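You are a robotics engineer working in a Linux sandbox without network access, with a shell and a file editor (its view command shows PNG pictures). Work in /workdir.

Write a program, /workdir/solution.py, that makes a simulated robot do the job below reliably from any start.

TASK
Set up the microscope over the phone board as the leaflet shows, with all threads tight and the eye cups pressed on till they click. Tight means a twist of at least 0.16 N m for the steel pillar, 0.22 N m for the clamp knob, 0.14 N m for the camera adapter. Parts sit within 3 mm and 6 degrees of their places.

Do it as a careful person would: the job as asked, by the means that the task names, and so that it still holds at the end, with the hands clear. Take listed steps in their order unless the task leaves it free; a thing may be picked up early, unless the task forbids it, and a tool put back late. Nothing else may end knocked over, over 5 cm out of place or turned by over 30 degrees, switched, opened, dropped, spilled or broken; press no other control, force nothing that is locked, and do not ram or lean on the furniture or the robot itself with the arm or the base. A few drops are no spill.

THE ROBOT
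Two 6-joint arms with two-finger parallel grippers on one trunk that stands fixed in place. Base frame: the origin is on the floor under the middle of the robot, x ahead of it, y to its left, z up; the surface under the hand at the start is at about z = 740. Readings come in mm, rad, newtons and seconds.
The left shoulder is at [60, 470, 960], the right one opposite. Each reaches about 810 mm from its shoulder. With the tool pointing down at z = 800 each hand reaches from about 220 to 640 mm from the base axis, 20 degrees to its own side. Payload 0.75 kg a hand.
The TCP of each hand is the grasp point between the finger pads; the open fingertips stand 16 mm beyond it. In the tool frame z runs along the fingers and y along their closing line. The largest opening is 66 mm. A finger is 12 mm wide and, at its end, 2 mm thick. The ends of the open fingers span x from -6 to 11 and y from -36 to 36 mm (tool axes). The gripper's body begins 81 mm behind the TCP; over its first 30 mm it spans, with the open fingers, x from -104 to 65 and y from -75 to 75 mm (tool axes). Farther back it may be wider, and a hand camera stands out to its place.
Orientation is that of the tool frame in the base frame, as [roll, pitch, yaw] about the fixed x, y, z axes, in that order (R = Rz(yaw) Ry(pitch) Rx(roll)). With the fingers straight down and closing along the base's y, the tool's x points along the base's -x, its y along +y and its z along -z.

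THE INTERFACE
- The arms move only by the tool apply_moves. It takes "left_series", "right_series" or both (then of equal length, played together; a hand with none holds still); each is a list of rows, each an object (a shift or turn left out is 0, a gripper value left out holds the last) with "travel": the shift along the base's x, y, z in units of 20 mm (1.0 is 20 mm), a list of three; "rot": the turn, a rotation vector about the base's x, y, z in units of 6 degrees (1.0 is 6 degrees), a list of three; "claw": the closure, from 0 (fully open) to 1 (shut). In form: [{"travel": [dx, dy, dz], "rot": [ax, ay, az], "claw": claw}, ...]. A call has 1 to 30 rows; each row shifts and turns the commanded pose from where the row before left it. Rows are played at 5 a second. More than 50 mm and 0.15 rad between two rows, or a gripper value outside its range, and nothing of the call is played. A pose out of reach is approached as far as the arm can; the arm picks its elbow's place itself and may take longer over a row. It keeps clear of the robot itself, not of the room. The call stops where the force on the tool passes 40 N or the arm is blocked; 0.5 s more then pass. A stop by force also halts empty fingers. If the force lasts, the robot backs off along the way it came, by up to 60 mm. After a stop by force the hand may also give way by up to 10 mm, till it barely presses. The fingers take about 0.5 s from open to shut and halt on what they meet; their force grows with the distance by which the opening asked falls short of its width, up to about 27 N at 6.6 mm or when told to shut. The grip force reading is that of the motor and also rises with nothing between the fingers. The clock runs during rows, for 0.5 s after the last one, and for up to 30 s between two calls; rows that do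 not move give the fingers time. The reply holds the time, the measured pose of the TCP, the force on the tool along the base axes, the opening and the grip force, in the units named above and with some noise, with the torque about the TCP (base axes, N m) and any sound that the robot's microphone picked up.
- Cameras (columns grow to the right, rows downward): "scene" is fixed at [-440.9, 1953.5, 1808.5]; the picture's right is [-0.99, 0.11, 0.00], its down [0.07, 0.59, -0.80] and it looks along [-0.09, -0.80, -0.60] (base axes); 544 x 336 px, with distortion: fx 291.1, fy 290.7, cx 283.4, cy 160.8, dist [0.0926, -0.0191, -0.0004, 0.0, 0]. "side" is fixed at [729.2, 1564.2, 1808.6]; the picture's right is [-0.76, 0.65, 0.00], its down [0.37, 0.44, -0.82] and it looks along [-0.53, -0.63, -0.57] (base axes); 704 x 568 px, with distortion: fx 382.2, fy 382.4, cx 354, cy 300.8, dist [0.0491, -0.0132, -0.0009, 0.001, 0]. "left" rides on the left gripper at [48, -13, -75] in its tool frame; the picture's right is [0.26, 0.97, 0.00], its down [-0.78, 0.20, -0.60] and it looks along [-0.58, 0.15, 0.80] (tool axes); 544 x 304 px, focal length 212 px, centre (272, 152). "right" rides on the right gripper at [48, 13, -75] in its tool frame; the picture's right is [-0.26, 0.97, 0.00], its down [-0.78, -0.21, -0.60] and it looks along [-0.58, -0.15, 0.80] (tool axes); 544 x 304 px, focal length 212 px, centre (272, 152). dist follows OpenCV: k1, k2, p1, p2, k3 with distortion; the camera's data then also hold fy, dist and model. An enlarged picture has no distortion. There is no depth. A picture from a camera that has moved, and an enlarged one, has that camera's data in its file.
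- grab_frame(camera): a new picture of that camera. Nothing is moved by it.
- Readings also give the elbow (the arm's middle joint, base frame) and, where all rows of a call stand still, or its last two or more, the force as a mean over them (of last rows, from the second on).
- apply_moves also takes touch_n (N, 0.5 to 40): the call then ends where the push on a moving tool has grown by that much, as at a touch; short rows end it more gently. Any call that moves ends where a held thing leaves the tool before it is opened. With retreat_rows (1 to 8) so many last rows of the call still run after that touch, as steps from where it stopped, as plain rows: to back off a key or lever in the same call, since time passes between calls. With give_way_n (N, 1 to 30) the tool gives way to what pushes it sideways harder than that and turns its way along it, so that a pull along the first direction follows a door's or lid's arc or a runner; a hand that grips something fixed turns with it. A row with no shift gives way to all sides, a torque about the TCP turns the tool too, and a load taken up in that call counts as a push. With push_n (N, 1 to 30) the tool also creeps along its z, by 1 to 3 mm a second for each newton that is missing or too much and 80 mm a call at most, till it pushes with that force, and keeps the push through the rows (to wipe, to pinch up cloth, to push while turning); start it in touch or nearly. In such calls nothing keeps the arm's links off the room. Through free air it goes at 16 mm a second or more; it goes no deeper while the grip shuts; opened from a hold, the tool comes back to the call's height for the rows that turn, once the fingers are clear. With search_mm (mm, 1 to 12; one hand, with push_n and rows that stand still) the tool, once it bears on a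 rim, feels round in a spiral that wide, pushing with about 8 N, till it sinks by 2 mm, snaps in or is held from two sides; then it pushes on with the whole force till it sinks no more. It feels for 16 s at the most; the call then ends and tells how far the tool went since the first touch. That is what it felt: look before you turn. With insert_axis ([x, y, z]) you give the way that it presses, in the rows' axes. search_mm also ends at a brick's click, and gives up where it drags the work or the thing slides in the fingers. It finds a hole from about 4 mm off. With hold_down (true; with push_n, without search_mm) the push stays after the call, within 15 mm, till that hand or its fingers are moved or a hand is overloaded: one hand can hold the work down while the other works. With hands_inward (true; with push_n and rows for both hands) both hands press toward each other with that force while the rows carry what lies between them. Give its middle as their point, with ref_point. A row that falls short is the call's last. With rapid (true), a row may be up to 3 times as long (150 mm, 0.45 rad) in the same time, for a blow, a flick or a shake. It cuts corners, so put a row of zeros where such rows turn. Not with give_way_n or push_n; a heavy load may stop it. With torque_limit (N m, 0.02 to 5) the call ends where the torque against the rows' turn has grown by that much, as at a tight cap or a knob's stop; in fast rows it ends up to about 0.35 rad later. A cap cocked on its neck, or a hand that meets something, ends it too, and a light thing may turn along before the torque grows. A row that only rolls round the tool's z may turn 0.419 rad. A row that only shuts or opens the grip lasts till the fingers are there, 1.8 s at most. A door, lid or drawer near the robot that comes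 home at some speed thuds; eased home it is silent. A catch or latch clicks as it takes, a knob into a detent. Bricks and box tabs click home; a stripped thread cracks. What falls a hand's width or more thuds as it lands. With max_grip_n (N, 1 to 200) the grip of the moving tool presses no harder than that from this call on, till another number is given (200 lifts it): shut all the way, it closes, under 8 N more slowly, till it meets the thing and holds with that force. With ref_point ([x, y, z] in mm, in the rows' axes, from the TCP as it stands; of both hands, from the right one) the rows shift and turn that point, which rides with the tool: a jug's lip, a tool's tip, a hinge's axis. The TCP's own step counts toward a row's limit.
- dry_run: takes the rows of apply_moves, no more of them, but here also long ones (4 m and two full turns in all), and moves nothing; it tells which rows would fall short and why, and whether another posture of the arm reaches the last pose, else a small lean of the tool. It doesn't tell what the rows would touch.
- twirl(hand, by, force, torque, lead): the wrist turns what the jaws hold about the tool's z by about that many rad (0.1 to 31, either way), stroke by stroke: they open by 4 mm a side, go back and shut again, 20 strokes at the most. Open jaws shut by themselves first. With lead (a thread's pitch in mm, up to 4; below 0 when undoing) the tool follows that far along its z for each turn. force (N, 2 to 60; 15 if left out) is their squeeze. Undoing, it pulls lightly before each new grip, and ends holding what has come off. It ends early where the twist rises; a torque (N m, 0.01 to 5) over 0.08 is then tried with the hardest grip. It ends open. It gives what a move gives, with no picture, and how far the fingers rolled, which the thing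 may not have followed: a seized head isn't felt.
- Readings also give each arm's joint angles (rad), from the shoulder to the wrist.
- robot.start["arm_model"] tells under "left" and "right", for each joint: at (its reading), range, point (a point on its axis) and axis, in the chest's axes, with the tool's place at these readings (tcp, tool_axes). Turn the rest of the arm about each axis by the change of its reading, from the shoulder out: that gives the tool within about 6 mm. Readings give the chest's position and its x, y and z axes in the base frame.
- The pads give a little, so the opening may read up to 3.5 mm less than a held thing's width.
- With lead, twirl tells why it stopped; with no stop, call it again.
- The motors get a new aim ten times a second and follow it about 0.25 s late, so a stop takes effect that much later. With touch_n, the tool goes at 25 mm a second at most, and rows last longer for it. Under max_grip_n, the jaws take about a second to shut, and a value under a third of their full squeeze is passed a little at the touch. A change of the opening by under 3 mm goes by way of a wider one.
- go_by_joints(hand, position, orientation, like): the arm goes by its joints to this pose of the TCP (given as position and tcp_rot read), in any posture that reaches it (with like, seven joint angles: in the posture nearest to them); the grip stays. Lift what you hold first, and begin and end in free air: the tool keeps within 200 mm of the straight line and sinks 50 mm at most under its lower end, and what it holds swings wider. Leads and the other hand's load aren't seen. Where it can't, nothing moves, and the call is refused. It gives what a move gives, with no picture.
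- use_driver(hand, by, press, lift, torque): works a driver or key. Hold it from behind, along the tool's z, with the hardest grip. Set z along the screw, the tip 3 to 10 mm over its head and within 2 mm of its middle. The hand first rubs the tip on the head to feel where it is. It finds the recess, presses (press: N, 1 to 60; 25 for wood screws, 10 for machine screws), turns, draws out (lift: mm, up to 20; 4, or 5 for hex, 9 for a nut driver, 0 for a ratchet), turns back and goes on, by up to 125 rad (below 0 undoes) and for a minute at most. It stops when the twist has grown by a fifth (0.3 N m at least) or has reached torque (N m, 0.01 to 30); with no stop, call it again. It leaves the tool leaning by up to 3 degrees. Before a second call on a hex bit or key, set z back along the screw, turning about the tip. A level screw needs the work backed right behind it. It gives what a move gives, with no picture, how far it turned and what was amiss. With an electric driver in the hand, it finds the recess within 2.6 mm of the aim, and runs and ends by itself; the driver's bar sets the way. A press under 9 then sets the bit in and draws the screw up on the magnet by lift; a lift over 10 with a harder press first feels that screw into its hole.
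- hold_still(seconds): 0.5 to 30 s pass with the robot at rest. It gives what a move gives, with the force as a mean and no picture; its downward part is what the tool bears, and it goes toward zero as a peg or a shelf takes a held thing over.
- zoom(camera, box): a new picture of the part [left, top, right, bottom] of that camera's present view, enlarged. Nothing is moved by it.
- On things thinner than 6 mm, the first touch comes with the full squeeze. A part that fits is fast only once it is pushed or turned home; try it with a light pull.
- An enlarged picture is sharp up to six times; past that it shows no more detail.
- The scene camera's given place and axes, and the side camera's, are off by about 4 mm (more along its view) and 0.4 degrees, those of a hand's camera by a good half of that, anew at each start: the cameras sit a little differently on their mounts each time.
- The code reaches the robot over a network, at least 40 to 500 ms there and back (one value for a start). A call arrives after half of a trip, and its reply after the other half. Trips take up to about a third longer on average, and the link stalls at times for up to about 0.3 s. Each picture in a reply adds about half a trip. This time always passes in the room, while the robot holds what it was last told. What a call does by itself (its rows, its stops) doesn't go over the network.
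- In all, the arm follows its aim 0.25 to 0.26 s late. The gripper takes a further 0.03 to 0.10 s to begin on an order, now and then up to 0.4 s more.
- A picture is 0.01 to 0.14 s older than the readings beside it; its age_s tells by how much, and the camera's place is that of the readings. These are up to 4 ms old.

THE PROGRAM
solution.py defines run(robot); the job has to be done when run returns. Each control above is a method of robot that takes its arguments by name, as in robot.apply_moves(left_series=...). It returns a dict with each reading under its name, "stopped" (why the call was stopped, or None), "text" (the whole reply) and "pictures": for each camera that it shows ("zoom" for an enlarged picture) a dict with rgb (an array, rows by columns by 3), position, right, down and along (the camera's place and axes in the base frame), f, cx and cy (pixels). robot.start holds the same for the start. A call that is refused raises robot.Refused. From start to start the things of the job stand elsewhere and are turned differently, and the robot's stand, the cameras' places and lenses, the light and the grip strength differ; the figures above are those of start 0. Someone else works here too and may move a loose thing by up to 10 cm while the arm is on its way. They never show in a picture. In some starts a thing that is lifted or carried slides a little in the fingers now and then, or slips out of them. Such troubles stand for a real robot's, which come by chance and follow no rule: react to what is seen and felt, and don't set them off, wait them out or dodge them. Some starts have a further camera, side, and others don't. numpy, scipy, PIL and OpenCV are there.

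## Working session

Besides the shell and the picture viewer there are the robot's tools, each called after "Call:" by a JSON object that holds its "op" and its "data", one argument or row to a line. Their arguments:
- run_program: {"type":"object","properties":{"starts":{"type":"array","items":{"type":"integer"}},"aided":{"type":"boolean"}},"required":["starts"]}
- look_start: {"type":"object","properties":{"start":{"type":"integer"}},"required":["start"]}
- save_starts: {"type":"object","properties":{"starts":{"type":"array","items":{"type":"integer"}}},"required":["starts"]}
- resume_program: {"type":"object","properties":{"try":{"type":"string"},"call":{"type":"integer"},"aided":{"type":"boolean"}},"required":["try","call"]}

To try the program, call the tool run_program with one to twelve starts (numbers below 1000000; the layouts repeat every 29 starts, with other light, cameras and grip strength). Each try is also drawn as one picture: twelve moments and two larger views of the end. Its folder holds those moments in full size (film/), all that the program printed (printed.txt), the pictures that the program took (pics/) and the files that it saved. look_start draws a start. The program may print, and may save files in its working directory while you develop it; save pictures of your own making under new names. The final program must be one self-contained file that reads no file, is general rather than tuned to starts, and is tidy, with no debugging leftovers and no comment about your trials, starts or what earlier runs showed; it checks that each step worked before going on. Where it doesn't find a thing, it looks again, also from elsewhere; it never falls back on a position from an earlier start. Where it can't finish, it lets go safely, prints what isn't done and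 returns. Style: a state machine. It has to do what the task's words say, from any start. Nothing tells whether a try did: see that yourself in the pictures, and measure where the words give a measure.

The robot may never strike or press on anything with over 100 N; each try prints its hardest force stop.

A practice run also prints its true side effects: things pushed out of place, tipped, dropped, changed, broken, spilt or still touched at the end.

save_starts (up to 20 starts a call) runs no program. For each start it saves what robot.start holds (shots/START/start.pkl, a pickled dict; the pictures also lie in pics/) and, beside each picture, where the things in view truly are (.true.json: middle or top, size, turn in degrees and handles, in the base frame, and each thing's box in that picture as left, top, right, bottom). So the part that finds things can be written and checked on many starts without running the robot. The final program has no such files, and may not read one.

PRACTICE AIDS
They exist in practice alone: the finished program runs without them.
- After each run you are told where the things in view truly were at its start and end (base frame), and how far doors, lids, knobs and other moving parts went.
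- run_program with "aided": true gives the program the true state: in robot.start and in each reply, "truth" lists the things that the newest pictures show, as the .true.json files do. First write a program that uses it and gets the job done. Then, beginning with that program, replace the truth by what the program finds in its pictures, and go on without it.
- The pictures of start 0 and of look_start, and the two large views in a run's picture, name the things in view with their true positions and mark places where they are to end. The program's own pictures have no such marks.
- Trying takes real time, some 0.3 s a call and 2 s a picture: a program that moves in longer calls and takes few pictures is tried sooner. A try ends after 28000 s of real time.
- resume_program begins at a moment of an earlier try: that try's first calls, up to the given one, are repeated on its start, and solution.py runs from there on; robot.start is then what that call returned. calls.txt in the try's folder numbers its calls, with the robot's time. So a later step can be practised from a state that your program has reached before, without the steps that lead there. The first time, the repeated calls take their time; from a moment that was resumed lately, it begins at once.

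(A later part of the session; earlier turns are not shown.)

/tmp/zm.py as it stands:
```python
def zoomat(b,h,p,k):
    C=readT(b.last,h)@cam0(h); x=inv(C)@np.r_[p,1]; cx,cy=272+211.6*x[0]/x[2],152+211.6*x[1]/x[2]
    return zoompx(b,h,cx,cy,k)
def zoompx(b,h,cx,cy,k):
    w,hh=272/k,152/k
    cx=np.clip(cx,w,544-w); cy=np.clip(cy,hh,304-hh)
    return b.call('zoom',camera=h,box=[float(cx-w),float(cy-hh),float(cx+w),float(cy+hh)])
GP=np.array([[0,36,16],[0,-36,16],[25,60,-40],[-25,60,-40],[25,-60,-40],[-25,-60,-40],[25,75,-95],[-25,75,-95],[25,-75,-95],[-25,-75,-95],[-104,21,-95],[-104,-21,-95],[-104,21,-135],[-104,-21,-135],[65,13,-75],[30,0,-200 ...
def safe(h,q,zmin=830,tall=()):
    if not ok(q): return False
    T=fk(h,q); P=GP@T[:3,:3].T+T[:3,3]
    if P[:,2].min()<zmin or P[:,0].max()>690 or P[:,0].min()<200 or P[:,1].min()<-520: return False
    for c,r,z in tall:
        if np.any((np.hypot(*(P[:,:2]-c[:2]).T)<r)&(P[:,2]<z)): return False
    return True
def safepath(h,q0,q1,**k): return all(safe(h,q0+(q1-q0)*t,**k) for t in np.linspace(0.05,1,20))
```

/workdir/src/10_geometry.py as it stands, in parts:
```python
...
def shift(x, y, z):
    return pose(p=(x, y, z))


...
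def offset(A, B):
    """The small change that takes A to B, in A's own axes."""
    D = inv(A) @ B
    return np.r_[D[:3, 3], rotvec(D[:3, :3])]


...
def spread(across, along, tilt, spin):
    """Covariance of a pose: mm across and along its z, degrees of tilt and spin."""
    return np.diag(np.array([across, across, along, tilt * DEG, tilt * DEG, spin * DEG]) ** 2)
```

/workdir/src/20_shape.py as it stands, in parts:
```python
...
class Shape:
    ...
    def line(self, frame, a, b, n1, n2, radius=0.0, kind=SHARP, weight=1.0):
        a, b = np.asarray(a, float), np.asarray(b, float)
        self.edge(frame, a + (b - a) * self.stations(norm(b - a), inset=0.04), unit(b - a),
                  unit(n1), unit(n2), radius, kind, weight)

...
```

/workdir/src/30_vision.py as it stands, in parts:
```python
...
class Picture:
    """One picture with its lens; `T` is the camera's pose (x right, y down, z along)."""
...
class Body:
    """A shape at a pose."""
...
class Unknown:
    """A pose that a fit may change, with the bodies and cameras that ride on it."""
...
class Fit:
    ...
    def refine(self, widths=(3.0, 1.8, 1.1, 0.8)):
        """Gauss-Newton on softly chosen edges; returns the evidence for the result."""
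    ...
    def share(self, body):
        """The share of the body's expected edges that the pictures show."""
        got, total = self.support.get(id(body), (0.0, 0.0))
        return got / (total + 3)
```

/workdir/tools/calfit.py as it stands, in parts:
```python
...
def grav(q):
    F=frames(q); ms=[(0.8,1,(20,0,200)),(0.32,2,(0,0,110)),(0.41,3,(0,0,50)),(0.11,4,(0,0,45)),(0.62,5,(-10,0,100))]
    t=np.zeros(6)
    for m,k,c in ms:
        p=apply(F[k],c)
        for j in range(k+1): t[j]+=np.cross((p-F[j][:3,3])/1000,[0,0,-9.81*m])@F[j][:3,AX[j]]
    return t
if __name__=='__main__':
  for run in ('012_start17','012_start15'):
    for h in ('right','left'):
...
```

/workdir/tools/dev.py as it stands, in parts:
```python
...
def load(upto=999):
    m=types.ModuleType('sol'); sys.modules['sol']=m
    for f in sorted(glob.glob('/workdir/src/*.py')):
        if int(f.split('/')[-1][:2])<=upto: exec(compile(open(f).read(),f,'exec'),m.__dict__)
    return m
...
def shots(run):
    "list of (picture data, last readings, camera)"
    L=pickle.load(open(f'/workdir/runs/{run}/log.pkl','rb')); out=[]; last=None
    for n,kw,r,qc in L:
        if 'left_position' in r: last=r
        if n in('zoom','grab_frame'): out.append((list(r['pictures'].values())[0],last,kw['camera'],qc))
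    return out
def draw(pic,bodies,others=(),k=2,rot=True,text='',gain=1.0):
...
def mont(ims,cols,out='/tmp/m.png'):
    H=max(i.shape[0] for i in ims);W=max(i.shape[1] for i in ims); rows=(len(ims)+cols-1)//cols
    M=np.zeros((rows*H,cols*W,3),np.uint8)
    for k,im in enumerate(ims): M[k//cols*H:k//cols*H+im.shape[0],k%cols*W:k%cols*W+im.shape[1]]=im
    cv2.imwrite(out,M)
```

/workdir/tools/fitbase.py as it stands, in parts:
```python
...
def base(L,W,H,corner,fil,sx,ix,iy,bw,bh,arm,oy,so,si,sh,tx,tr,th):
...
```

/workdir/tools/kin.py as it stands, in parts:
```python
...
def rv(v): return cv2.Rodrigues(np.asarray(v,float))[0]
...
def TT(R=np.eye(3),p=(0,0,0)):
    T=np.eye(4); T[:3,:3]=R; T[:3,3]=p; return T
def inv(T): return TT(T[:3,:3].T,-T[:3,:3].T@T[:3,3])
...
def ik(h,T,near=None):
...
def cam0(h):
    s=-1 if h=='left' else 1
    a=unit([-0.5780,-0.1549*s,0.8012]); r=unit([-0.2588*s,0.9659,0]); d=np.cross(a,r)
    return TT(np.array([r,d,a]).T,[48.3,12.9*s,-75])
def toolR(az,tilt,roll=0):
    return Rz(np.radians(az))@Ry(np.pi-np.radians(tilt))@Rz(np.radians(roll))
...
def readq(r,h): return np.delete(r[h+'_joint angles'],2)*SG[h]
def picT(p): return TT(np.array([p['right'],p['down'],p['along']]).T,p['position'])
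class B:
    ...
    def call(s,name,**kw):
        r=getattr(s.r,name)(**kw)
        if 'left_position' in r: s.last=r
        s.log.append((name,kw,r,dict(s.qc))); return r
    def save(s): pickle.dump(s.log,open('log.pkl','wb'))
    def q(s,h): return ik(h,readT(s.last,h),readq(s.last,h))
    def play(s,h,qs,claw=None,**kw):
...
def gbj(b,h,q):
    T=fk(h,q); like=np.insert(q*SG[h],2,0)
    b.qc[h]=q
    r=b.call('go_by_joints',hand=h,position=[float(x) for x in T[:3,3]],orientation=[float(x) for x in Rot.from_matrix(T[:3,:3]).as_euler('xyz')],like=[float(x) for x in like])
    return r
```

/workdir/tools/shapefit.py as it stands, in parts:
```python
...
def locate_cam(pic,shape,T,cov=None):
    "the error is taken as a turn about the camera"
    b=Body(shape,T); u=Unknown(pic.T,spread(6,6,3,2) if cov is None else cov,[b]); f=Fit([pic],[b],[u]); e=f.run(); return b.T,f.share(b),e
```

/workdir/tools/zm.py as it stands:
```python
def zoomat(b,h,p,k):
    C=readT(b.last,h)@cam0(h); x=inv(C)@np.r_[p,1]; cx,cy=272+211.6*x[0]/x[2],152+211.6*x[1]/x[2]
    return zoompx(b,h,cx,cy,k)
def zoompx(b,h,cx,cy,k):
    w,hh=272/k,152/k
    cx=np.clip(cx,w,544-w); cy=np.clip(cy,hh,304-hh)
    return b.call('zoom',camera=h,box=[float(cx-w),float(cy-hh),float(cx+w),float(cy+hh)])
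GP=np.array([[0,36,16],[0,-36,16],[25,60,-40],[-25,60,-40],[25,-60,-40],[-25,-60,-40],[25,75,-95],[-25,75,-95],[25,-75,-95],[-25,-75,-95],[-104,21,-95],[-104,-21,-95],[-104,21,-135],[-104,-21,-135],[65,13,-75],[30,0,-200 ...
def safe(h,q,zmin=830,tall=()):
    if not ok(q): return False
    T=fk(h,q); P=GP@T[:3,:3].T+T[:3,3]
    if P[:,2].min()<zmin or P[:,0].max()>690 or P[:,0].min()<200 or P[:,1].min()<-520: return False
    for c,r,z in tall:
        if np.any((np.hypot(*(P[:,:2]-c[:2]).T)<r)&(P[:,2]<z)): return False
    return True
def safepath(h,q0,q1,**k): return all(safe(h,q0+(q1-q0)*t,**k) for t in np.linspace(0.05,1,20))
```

```bash
cd /workdir; cat > /tmp/c3.py <<'EOF'
import sys; sys.path.insert(0,'/workdir/tools')
from fitbase import *
D=[d for d in pickle.load(open('/workdir/tools/cal.pkl','rb')) if d['run']=='012_start15']
sh=shots('012_start15'); ims=[]
for i in (8,9):
    d=sh[i][0]; pic=Picture(d,picT(d)); ims.append(draw(pic,[Body(base(**par),pic.T@D[i]['rel'])],k=1.5))
mont(ims,2)
L=pickle.load(open('/workdir/runs/012_start15/log.pkl','rb'))
for n,kw,r,qc in L[19:24]:
    if n=='apply_moves': print(len(kw['right_series']),r['right_joint angles'],qc['right'],r['right_mean force'] if 'right_mean force' in r else None,r['right_wrist_force'],r['right_moment'], r['right_position'])
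EOF
python3 /tmp/c3.py
```

```text
5 [0.559, 0.934, 0.0, 0.37, 0.14, 1.847, -1.316] [ 0.55  0.89  0.38  0.14  1.84 -1.32] [4.29, 2.57, 0.4] [-1.9, -0.7, -1.9] [0.05, -0.02, 0.06] [523.6, -148.3, 971.8]
6 [0.684, 0.724, 0.0, 1.134, 0.042, 1.091, -1.639] [ 0.69  0.68  1.15  0.04  1.08 -1.65] [5.02, 4.36, -1.41] [5.3, 4.9, 0.1] [0.04, 0.03, -0.04] [496.3, -104.3, 864.2]
16 [0.782, 0.141, 0.0, 2.091, -0.136, 0.339, 0.197] [ 0.79  0.12  2.09 -0.15  0.33  0.22] [3.2, 2.29, -0.92] [3.1, 2.1, -1.4] [-0.06, 0.03, -0.02] [383.3, -161.9, 897.3]
```

View /tmp/m.png

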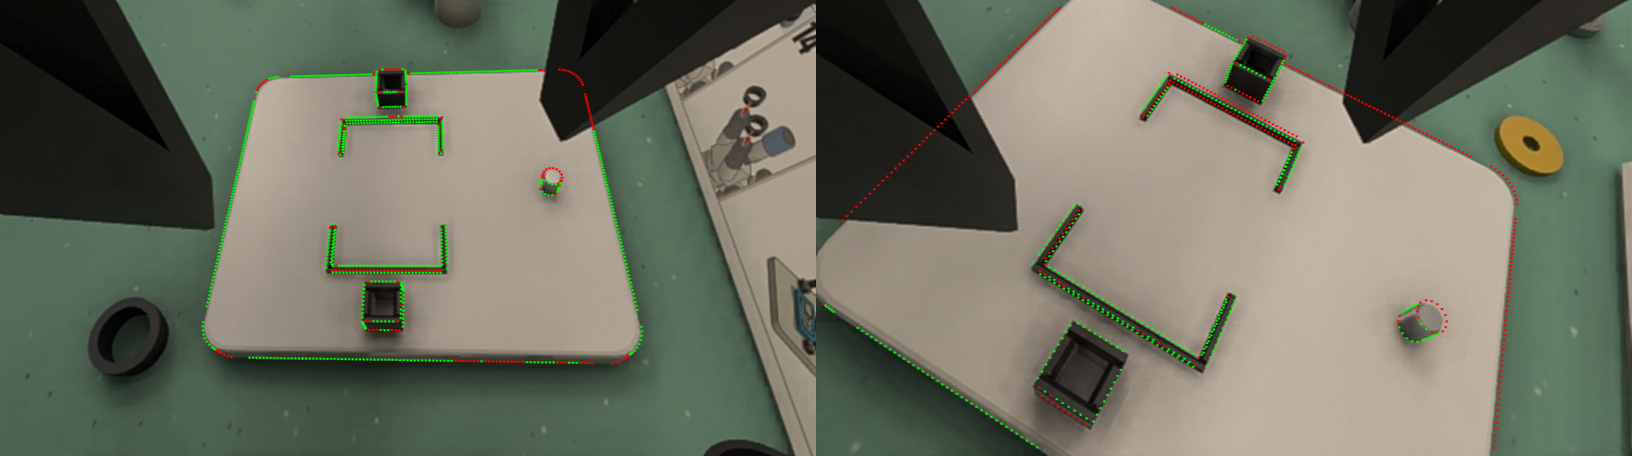

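```bash
cd /workdir; cat > /tmp/c3.py <<'EOF'
import sys; sys.path.insert(0,'/workdir/tools')
from fitbase import *
D=[d for d in pickle.load(open('/workdir/tools/cal.pkl','rb')) if d['run']=='012_start15']
sh=shots('012_start15'); ims=[]
print(D[9]['share'])
d=sh[9][0]; pic=Picture(d,picT(d))
b=Body(base(**par),pic.T@D[9]['rel']); u=Unknown(b.T,spread(30,30,6,10),[b]); f=Fit([pic],[b],[u])
for i in range(8):
    T0=b.T; e=f.refine((1.5,)); print(e,f.share(b),offset(T0,b.T))
ims.append(draw(pic,[b],k=1.5))
T,s,e=locate_cam(pic,base(**par),shift(518,-65,740)); print(s,e,offset(T,b.T))
ims.append(draw(pic,[Body(base(**par),T)],k=1.5))
mont(ims,2)
EOF
python3 /tmp/c3.py
```

```text
0.8782295290680516
197.91991650019722 0.7894042067003518 [ 0.03  0.24 -2.47  0.   -0.   -0.  ]
201.59245945032885 0.7996508733761696 [-0.   -0.01 -0.02 -0.   -0.    0.  ]
200.36329050408958 0.7966085179503503 [-0.   -0.02 -0.    0.   -0.   -0.  ]
200.34312577930473 0.7964942749239137 [-0.   -0.01 -0.    0.   -0.    0.  ]
200.68405086463625 0.7972985027978461 [ 0.    0.01 -0.    0.   -0.    0.  ]
200.82295951651986 0.7976634402677404 [-0.   -0.01  0.01 -0.    0.    0.  ]
200.8359323963261 0.7976788533153519 [ 0.    0.01 -0.01  0.   -0.   -0.  ]
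200.78224442446196 0.7975714437992303 [-0. -0.  0. -0.  0.  0.]
0.8040795552263837 200.5721691556491 [ 0.02 -0.02 -0.18  0.   -0.    0.  ]
```

```bash
cd /workdir
cat > /tmp/v.py <<'EOF'
import sys; sys.path.insert(0,'/workdir/tools')
from dev import *
sh=shots('008_start0'); print(len(sh))
ims=[]
for i,(d,r,h,qc) in enumerate(sh):
    im=cv2.resize(d['rgb'][::-1,::-1,::-1],None,fx=0.42,fy=0.42,interpolation=cv2.INTER_AREA); cv2.putText(im,str(i),(3,14),0,0.5,(0,255,255),1); ims.append(im)
mont(ims,8)
EOF
python3 /tmp/v.py
```

```text
48
```

View /tmp/m.png

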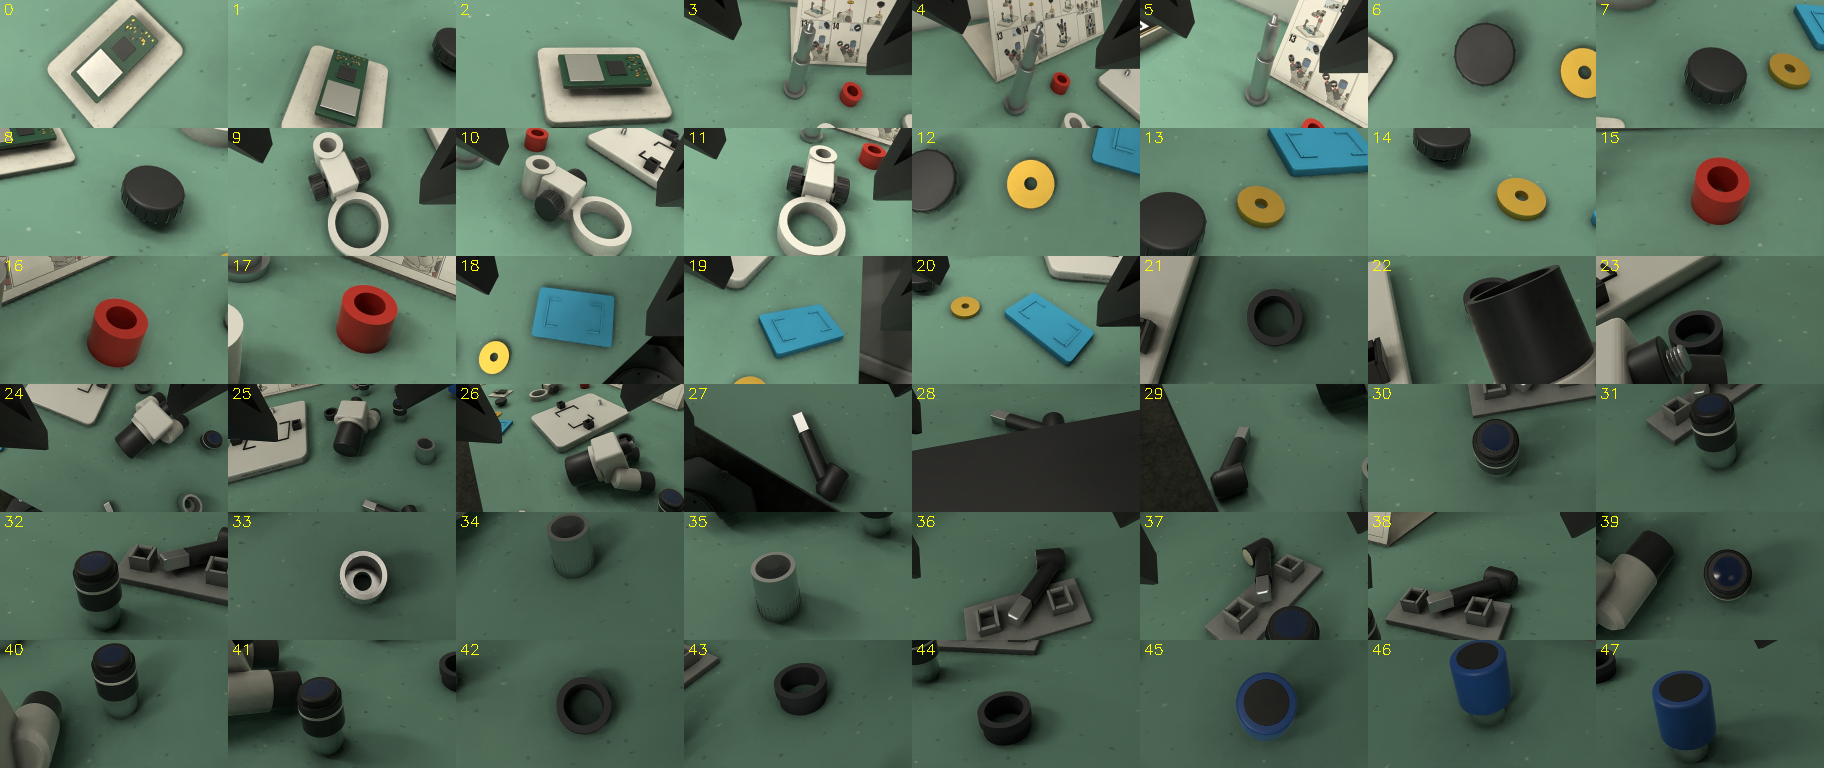

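View /tmp/m.png

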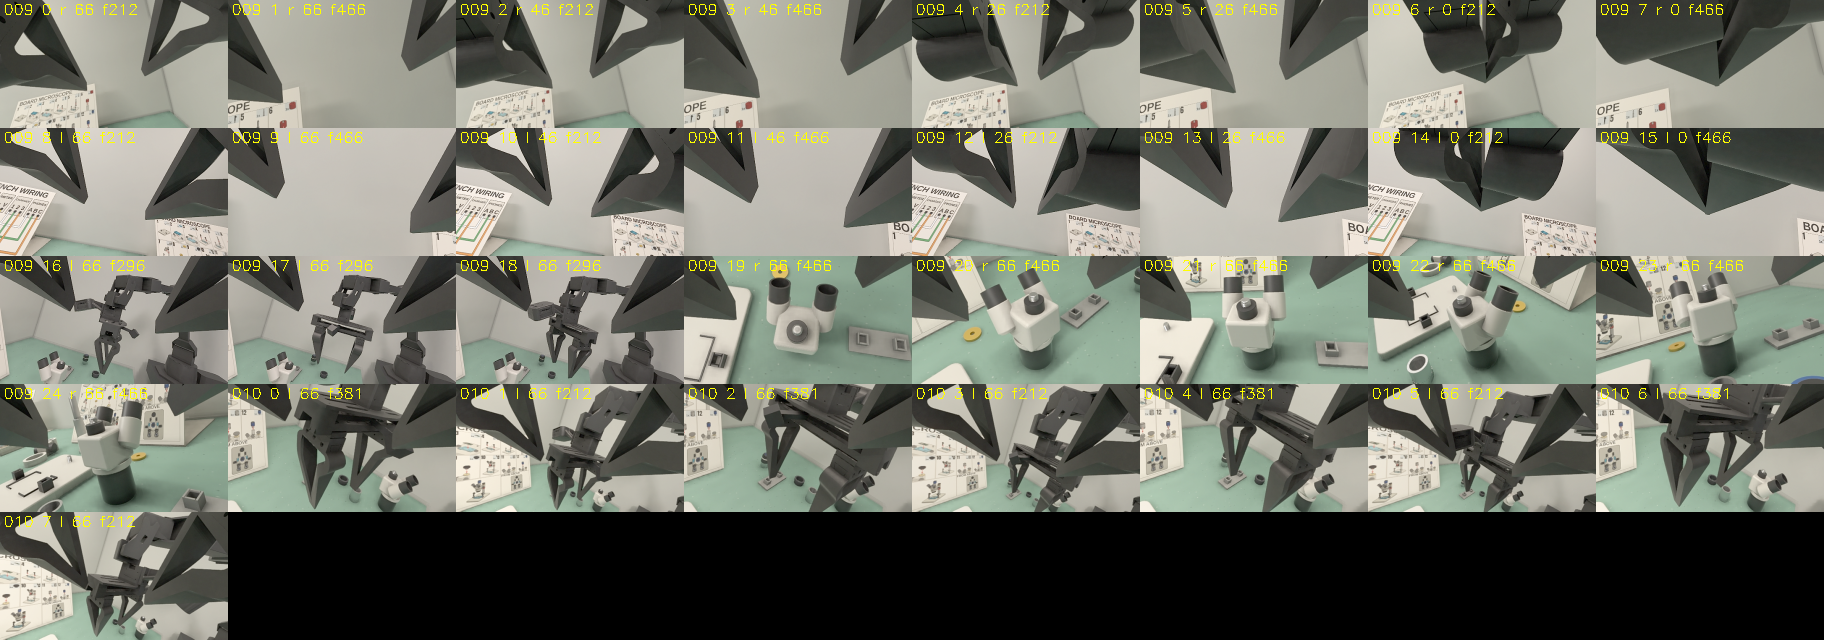

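```bash
cd /workdir; cat > /tmp/v.py <<'EOF'
import sys; sys.path.insert(0,'/workdir/tools')
from dev import *
ims=[]
sh=shots('009_start3')
for i in (0,2,4,6):
    d=sh[i][0]; im=cv2.resize((255*(d['rgb'][:,:,::-1]/255.)**0.5).astype(np.uint8),None,fx=1.75,fy=1.75,interpolation=cv2.INTER_CUBIC)
    for x in range(0,544,50): cv2.line(im,(int(x*1.75),0),(int(x*1.75),6),(0,255,255)); cv2.putText(im,str(x),(int(x*1.75),18),0,0.35,(0,0,255))
    for y in range(50,304,50): cv2.line(im,(0,int(y*1.75)),(6,int(y*1.75)),(0,255,255)); cv2.putText(im,str(y),(8,int(y*1.75)),0,0.35,(0,0,255))
    ims.append(im); print(sh[i][1]['right_grip_width'])
mont(ims,2)
EOF
python3 /tmp/v.py
```

```text
65.9
45.8
26.1
0.1
```

View /tmp/m.png

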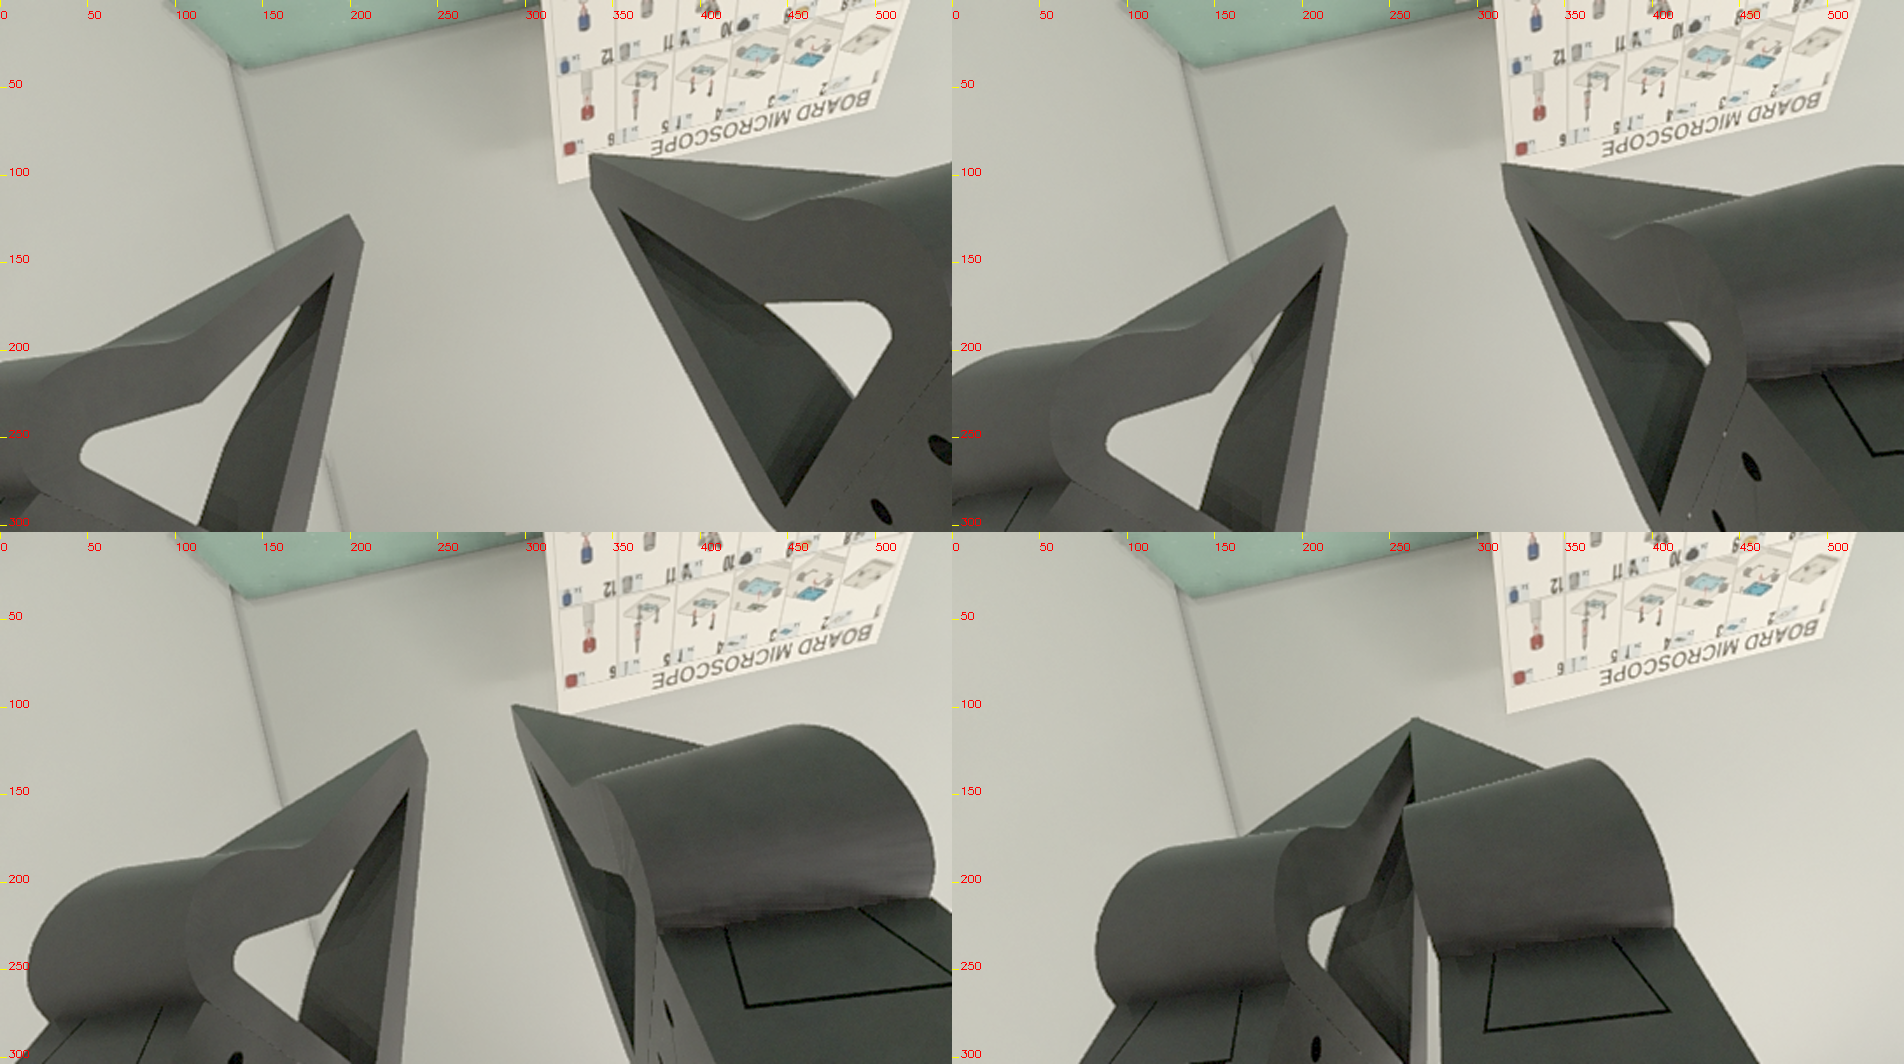

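```bash
cd /workdir; cat > /tmp/v.py <<'EOF'
import sys; sys.path.insert(0,'/workdir/tools')
from dev import *
import kin as K
from scipy.optimize import least_squares
C=K.cam0('right')
def bp(px,y,C=C):
    r=C[:3,:3]@[(px[0]-272)/211.6,(px[1]-152)/211.6,1]; t=(y-C[1,3])/r[1]; return C[:3,3]+t*r
def pr(p,C):
    x=K.inv(C)@np.r_[p,1]; return np.array([272,152])+211.6*x[:2]/x[2]
# tip A, B, hole apex in 66,46,26
obs={'A':[(-33,(199,122)),(-23,(218,117.5)),(-13,(237.5,113)),(33,(337,88)),(23,(314,93)),(13,(292,99)),(0,(265,106))],
'B':[(-33,(208,139)),(-23,(226,134)),(-13,(245,130)),(33,(337,108)),(23,(316,113))],
'H':[(-33,(191,156)),(-23,(212,150.5)),(-13,(233.5,146)),(33,(353,118)),(23,(327,123)),(13,(303,131))],
'N':[(-33,(116,229)),(-23,(148,224)),(-13,(184,217)),(33,(432,174)),(23,(385,183))]}
def res(x):
    Cc=C.copy(); Cc[1,3]+=x[0]; Cc[:3,:3]=K.rv([x[1],0,x[2]])@C[:3,:3]; out=[]
    for k,(n,o) in enumerate(obs.items()):
        for y,px in o: out+=list(pr([x[3+3*k],y+np.sign(y)*x[5+3*k],x[4+3*k]],Cc)-px)
    return np.r_[out,x[1]/0.01,x[2]/0.01]
r=least_squares(res,np.r_[0,0,0,np.tile([0,0,0],4)]); print(r.x[:3],r.x[3:].reshape(4,3),r.fun)
Cc=C.copy(); Cc[1,3]+=r.x[0]
for px in [(199,122),(208,139),(175,303),(108,193),(70,200),(40,213),(18,240),(14,262),(22,280),(191,156),(116,229),(55,246),(46,262),(60,280),(115,302)]: print(px,bp(px,-33,Cc))
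for px in [(337,88),(337,108),(443,303),(428,126),(475,113),(510,125)]: print(px,bp(px,33,Cc))
sh=shots('010_start17'); ims=[]
for i in (0,2,4,6): ims.append(cv2.resize((255*(sh[i][0]['rgb'][::-1,::-1,::-1]/255.)**0.5).astype(np.uint8),None,fx=1.4,fy=1.4,interpolation=cv2.INTER_CUBIC))
sh=shots('009_start3')
for i in (16,17): ims.append(cv2.resize((255*(sh[i][0]['rgb'][::-1,::-1,::-1]/255.)**0.5).astype(np.uint8),None,fx=1.4,fy=1.4,interpolation=cv2.INTER_CUBIC))
mont(ims,2)
EOF
python3 /tmp/v.py
```

```text
[ 1.3 -0.  -0. ] [[  8.61  17.35   0.41]
 [ -0.63  16.06  -0.3 ]
 [  2.46  -1.04   1.9 ]
 [  9.84 -41.69   6.49]] [ 0.13  0.19 -0.04 -0.   -0.15 -0.34 -0.43 -0.09  0.13  0.51  0.4  -0.07 -0.7  -0.06 -0.06 -0.47  0.15  0.25 -0.11 -0.15  0.29  0.14 -0.17  0.18 -0.06 -0.85 -0.13 -0.06
  0.01 -0.42  0.26  0.65  0.47  1.45 -0.39 -0.96  0.36  0.49  0.84 -0.23 -0.84  0.73  1.02 -0.26 -1.16 -0.6  -0.09 -0.19]
(199, 122) [  9.3  -33.    16.17]
(208, 139) [ -0.85 -33.    16.08]
(175, 303) [-15.74 -33.   -51.31]
(108, 193) [ 21.92 -33.   -40.72]
(70, 200) [ 27.03 -33.   -47.05]
(40, 213) [ 29.13 -33.   -51.7 ]
(18, 240) [ 28.44 -33.   -56.38]
(14, 262) [ 26.52 -33.   -58.94]
(22, 280) [ 23.71 -33.   -60.41]
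(191, 156) [  4.22 -33.    -4.46]
(116, 229) [ 14.8  -33.   -45.78]
(55, 246) [ 23.26 -33.   -54.58]
(46, 262) [ 22.63 -33.   -57.13]
(60, 280) [ 18.54 -33.   -58.39]
(115, 302) [  4.99 -33.   -57.53]
(337, 88) [ 9.39 33.   15.26]
(337, 108) [-2.17 33.   19.07]
(443, 303) [ -4.4   33.   -60.28]
(428, 126) [ 26.57  33.   -46.79]
(475, 113) [ 32.44  33.   -53.85]
(510, 125) [ 33.19  33.   -57.78]
```

View /tmp/m.png

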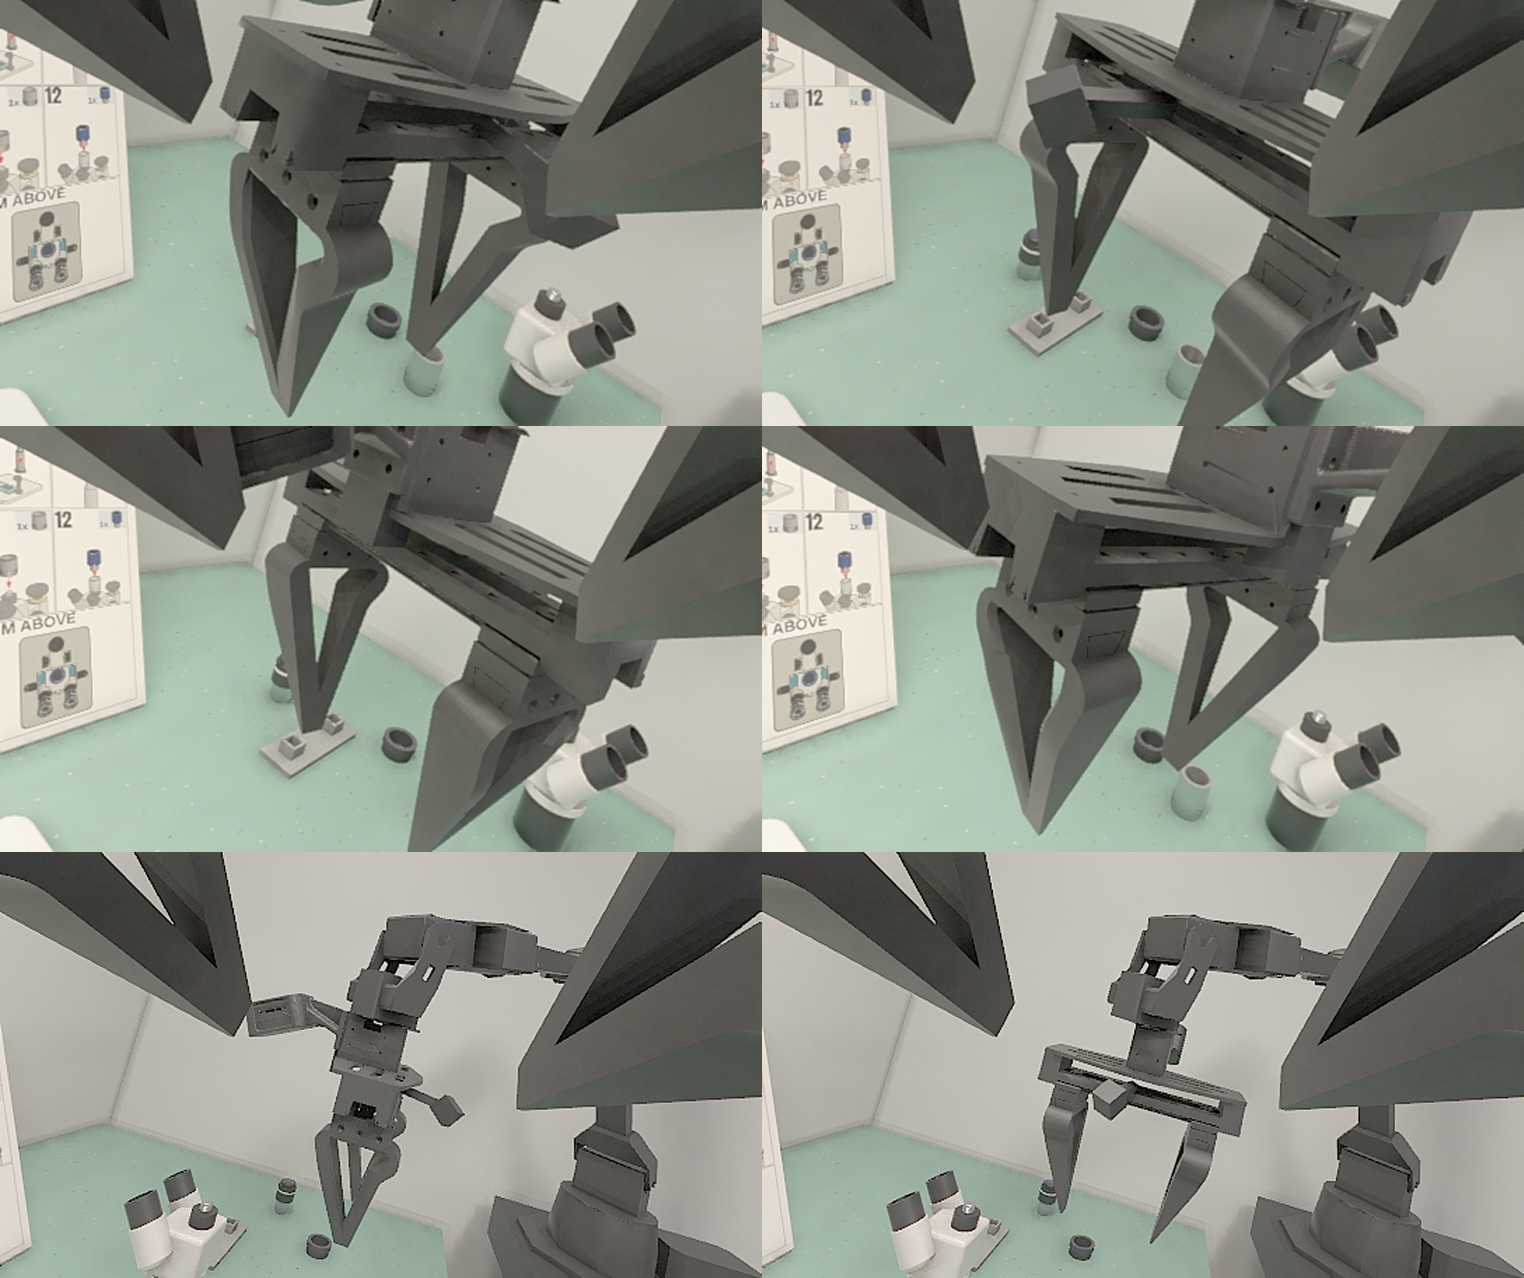

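```bash
cd /workdir; cat > /tmp/c4.py <<'EOF'
import sys; sys.path.insert(0,'/workdir/tools')
from calfit import *
import matplotlib; matplotlib.use('Agg'); import matplotlib.pyplot as plt
fig,ax=plt.subplots(4,6,figsize=(18,10))
for row,(run,h) in enumerate((('012_start15','right'),('012_start17','right'),('012_start15','left'),('008_start0','left'))):
  sh=[s for s in shots(run) if s[2]==h]
  Q=np.array([K.readq(s[1],h) for s in sh]); QC=np.array([s[3][h] for s in sh]); G=np.array([grav(q) for q in Q])
  dq=QC[1:]-Q[:-1]; e=(Q-QC)[1:]; G=G[1:]
  for j in range(6):
    A=np.c_[np.ones(len(e)),G[:,j]-G[:,j].mean(),-np.sign(dq[:,j])]; ok=abs(dq[:,j])>0.06
    x=np.linalg.lstsq(A[ok],e[ok,j],rcond=None)[0]; print(run,h,j,'sag,perNm,db',x*1000,'rms',(A[ok]@x-e[ok,j]).std()*1000,'G',G[:,j].mean())
    ax[row,j].scatter(dq[:,j],e[:,j]*1000,c=G[:,j]); ax[row,j].grid()
plt.tight_layout(); plt.savefig('/tmp/m.png',dpi=80)
EOF
python3 /tmp/c4.py
```

```text
Traceback (most recent call last):
  File "/tmp/c4.py", line 3, in <module>
    import matplotlib; matplotlib.use('Agg'); import matplotlib.pyplot as plt
    ^^^^^^^^^^^^^^^^^
ModuleNotFoundError: No module named 'matplotlib'
```

```bash
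cd /workdir; sed -i '/matplotlib/d;/plt\./d;/ax\[row/d' /tmp/c4.py; cat >> /tmp/c4.py <<'EOF'
    if row==1 and j in (1,4): o=np.argsort(dq[:,j]); print(np.c_[dq[o,j]*1000,e[o,j]*1000].round().astype(int).tolist())
EOF
python3 /tmp/c4.py
```

```text
012_start15 right 0 sag,perNm,db [-0.3   0.    3.45] rms 2.0180172753696 G 0.0
012_start15 right 1 sag,perNm,db [20.28  3.3  14.07] rms 6.405608837169061 G 7.241838522925065
012_start15 right 2 sag,perNm,db [10.57  0.12  8.79] rms 9.361366883714295 G 3.4223168379062883
012_start15 right 3 sag,perNm,db [ 0.14 18.84  0.17] rms 6.607050217159344 G 0.04806432519852674
012_start15 right 4 sag,perNm,db [-0.02 13.58  2.02] rms 6.829508629180009 G 0.09838189697910411
012_start15 right 5 sag,perNm,db [  0.27 213.5    8.11] rms 5.622329155495655 G 0.0007223468774330315
012_start17 right 0 sag,perNm,db [0.47 0.   2.53] rms 2.4452010353098026 G 0.0
012_start17 right 1 sag,perNm,db [17.57  3.15 13.75] rms 4.802094285115466 G 7.2424925981918395
[[-871, 30], [-760, 23], [-668, 19], [-632, 31], [-552, 23], [-540, 30], [-528, 20], [-499, 31], [-489, 15], [-455, 22], [-451, 34], [-367, 32], [-312, 26], [-291, 29], [-218, 29], [-217, 37], [-213, 31], [-185, 26], [-144, 36], [-130, 34], [-123, 26], [-45, 36], [-17, 21], [15, 8], [53, 2], [62, 9], [104, 6], [181, 6], [233, 18], [242, 13], [265, 9], [317, 8], [363, 5], [383, 6], [412, 12], [424, 0], [449, -2], [507, 8], [587, 8], [621, -9], [683, 19], [696, 6], [758, 6], [875, 5]]
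012_start17 right 2 sag,perNm,db [13.1   0.32  8.82] rms 8.614091932149472 G 3.3438470214465315
012_start17 right 3 sag,perNm,db [-0.71 16.28  2.52] rms 3.5900309097095287 G -0.07783207087340976
012_start17 right 4 sag,perNm,db [-1.03  7.85  2.59] rms 4.960679282616798 G 0.05910595191961355
[[-1100, -1], [-983, 5], [-951, -2], [-883, -3], [-784, -1], [-738, 7], [-737, 6], [-636, 0], [-593, 4], [-585, 7], [-452, 5], [-418, 3], [-387, 6], [-345, 3], [-317, -3], [-146, -1], [-92, 3], [-84, -8], [-57, 6], [-28, 0], [-4, 1], [7, -5], [20, 1], [88, -5], [124, -2], [140, -4], [188, 8], [197, -7], [238, -7], [256, -5], [297, -2], [335, -2], [347, -4], [398, -12], [481, 1], [483, 6], [518, -7], [618, -4], [638, -1], [722, 1], [836, 5], [976, -9], [1314, -10], [1512, -18]]
012_start17 right 5 sag,perNm,db [ -1.29 -19.54   6.46] rms 4.655007288368539 G 0.0017945990179348706
012_start15 left 0 sag,perNm,db [0.23 0.   5.51] rms 2.421169231347726 G 0.0
012_start15 left 1 sag,perNm,db [24.94  4.69 13.04] rms 5.074260149456723 G 7.916850331379183
012_start15 left 2 sag,perNm,db [ 5.83 -4.62  5.14] rms 7.795165317896869 G 3.522110007323352
012_start15 left 3 sag,perNm,db [0.2  9.97 4.07] rms 5.586653988688711 G 0.014157771725981193
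012_start15 left 4 sag,perNm,db [ 3.31 23.49 -1.73] rms 4.92043107480343 G 0.17402381783295937
012_start15 left 5 sag,perNm,db [  0.79 584.74   6.72] rms 7.6353670741258926 G 0.0006065527371379654
008_start0 left 0 sag,perNm,db [6.11 0.   0.09] rms 3.175463955153319 G 0.0
008_start0 left 1 sag,perNm,db [ 3.28  5.44 16.36] rms 4.545967219846911 G 5.7488553421913515
008_start0 left 2 sag,perNm,db [-9.75 -3.94 18.35] rms 8.746738934505156 G 3.246324769528074
008_start0 left 3 sag,perNm,db [ -1.09  88.04 -16.73] rms 8.550996344687631 G 0.005294788538726755
008_start0 left 4 sag,perNm,db [ 32.35 -22.33  19.22] rms 3.574451739174366 G 0.055329678353001434
008_start0 left 5 sag,perNm,db [    4.8  16945.94    -1.6 ] rms 6.719745863345219 G -0.001030518435451376
```

```bash
cd /workdir; cat > /tmp/body.py <<'EOF'
def run(robot):
    b=B(robot); h='right'
    q0=ik(h,TT(toolR(40,35),[470,-130,930]))[0]
    gbj(b,h,q0)
    def show(tag): print(tag, round(b.last['time_s'],1), ((b.qc[h]-q0)*1000).round(1)[0], ((b.q(h)-q0)*1000).round(1), b.last[h+'_wrist_force'], b.last[h+'_moment'])
    show('gbj')
    for t in (0.5,1,2,4,8): b.call('hold_still',seconds=t); show('hold')
    for k in range(1,13): b.play(h,[q0+0.004*k]); show('up')
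    for t in (0.5,1,2,4,8): b.call('hold_still',seconds=t); show('hold')
    for k in range(11,-3,-1): b.play(h,[q0+0.004*k]); show('down')
    for t in (0.5,1,2,4): b.call('hold_still',seconds=t); show('hold')
    for n in (1,3,10,25):
      for sg in (1,-1):
        qa=b.qc[h]; b.play(h,[qa+sg*0.045*(i+1)/n for i in range(n)]); show('ramp%d'%n); b.call('hold_still',seconds=0.5); show('hold')
    b.save()
EOF
cat tools/kin.py tools/zm.py /tmp/body.py > solution.py
```

```text
(no output)
```

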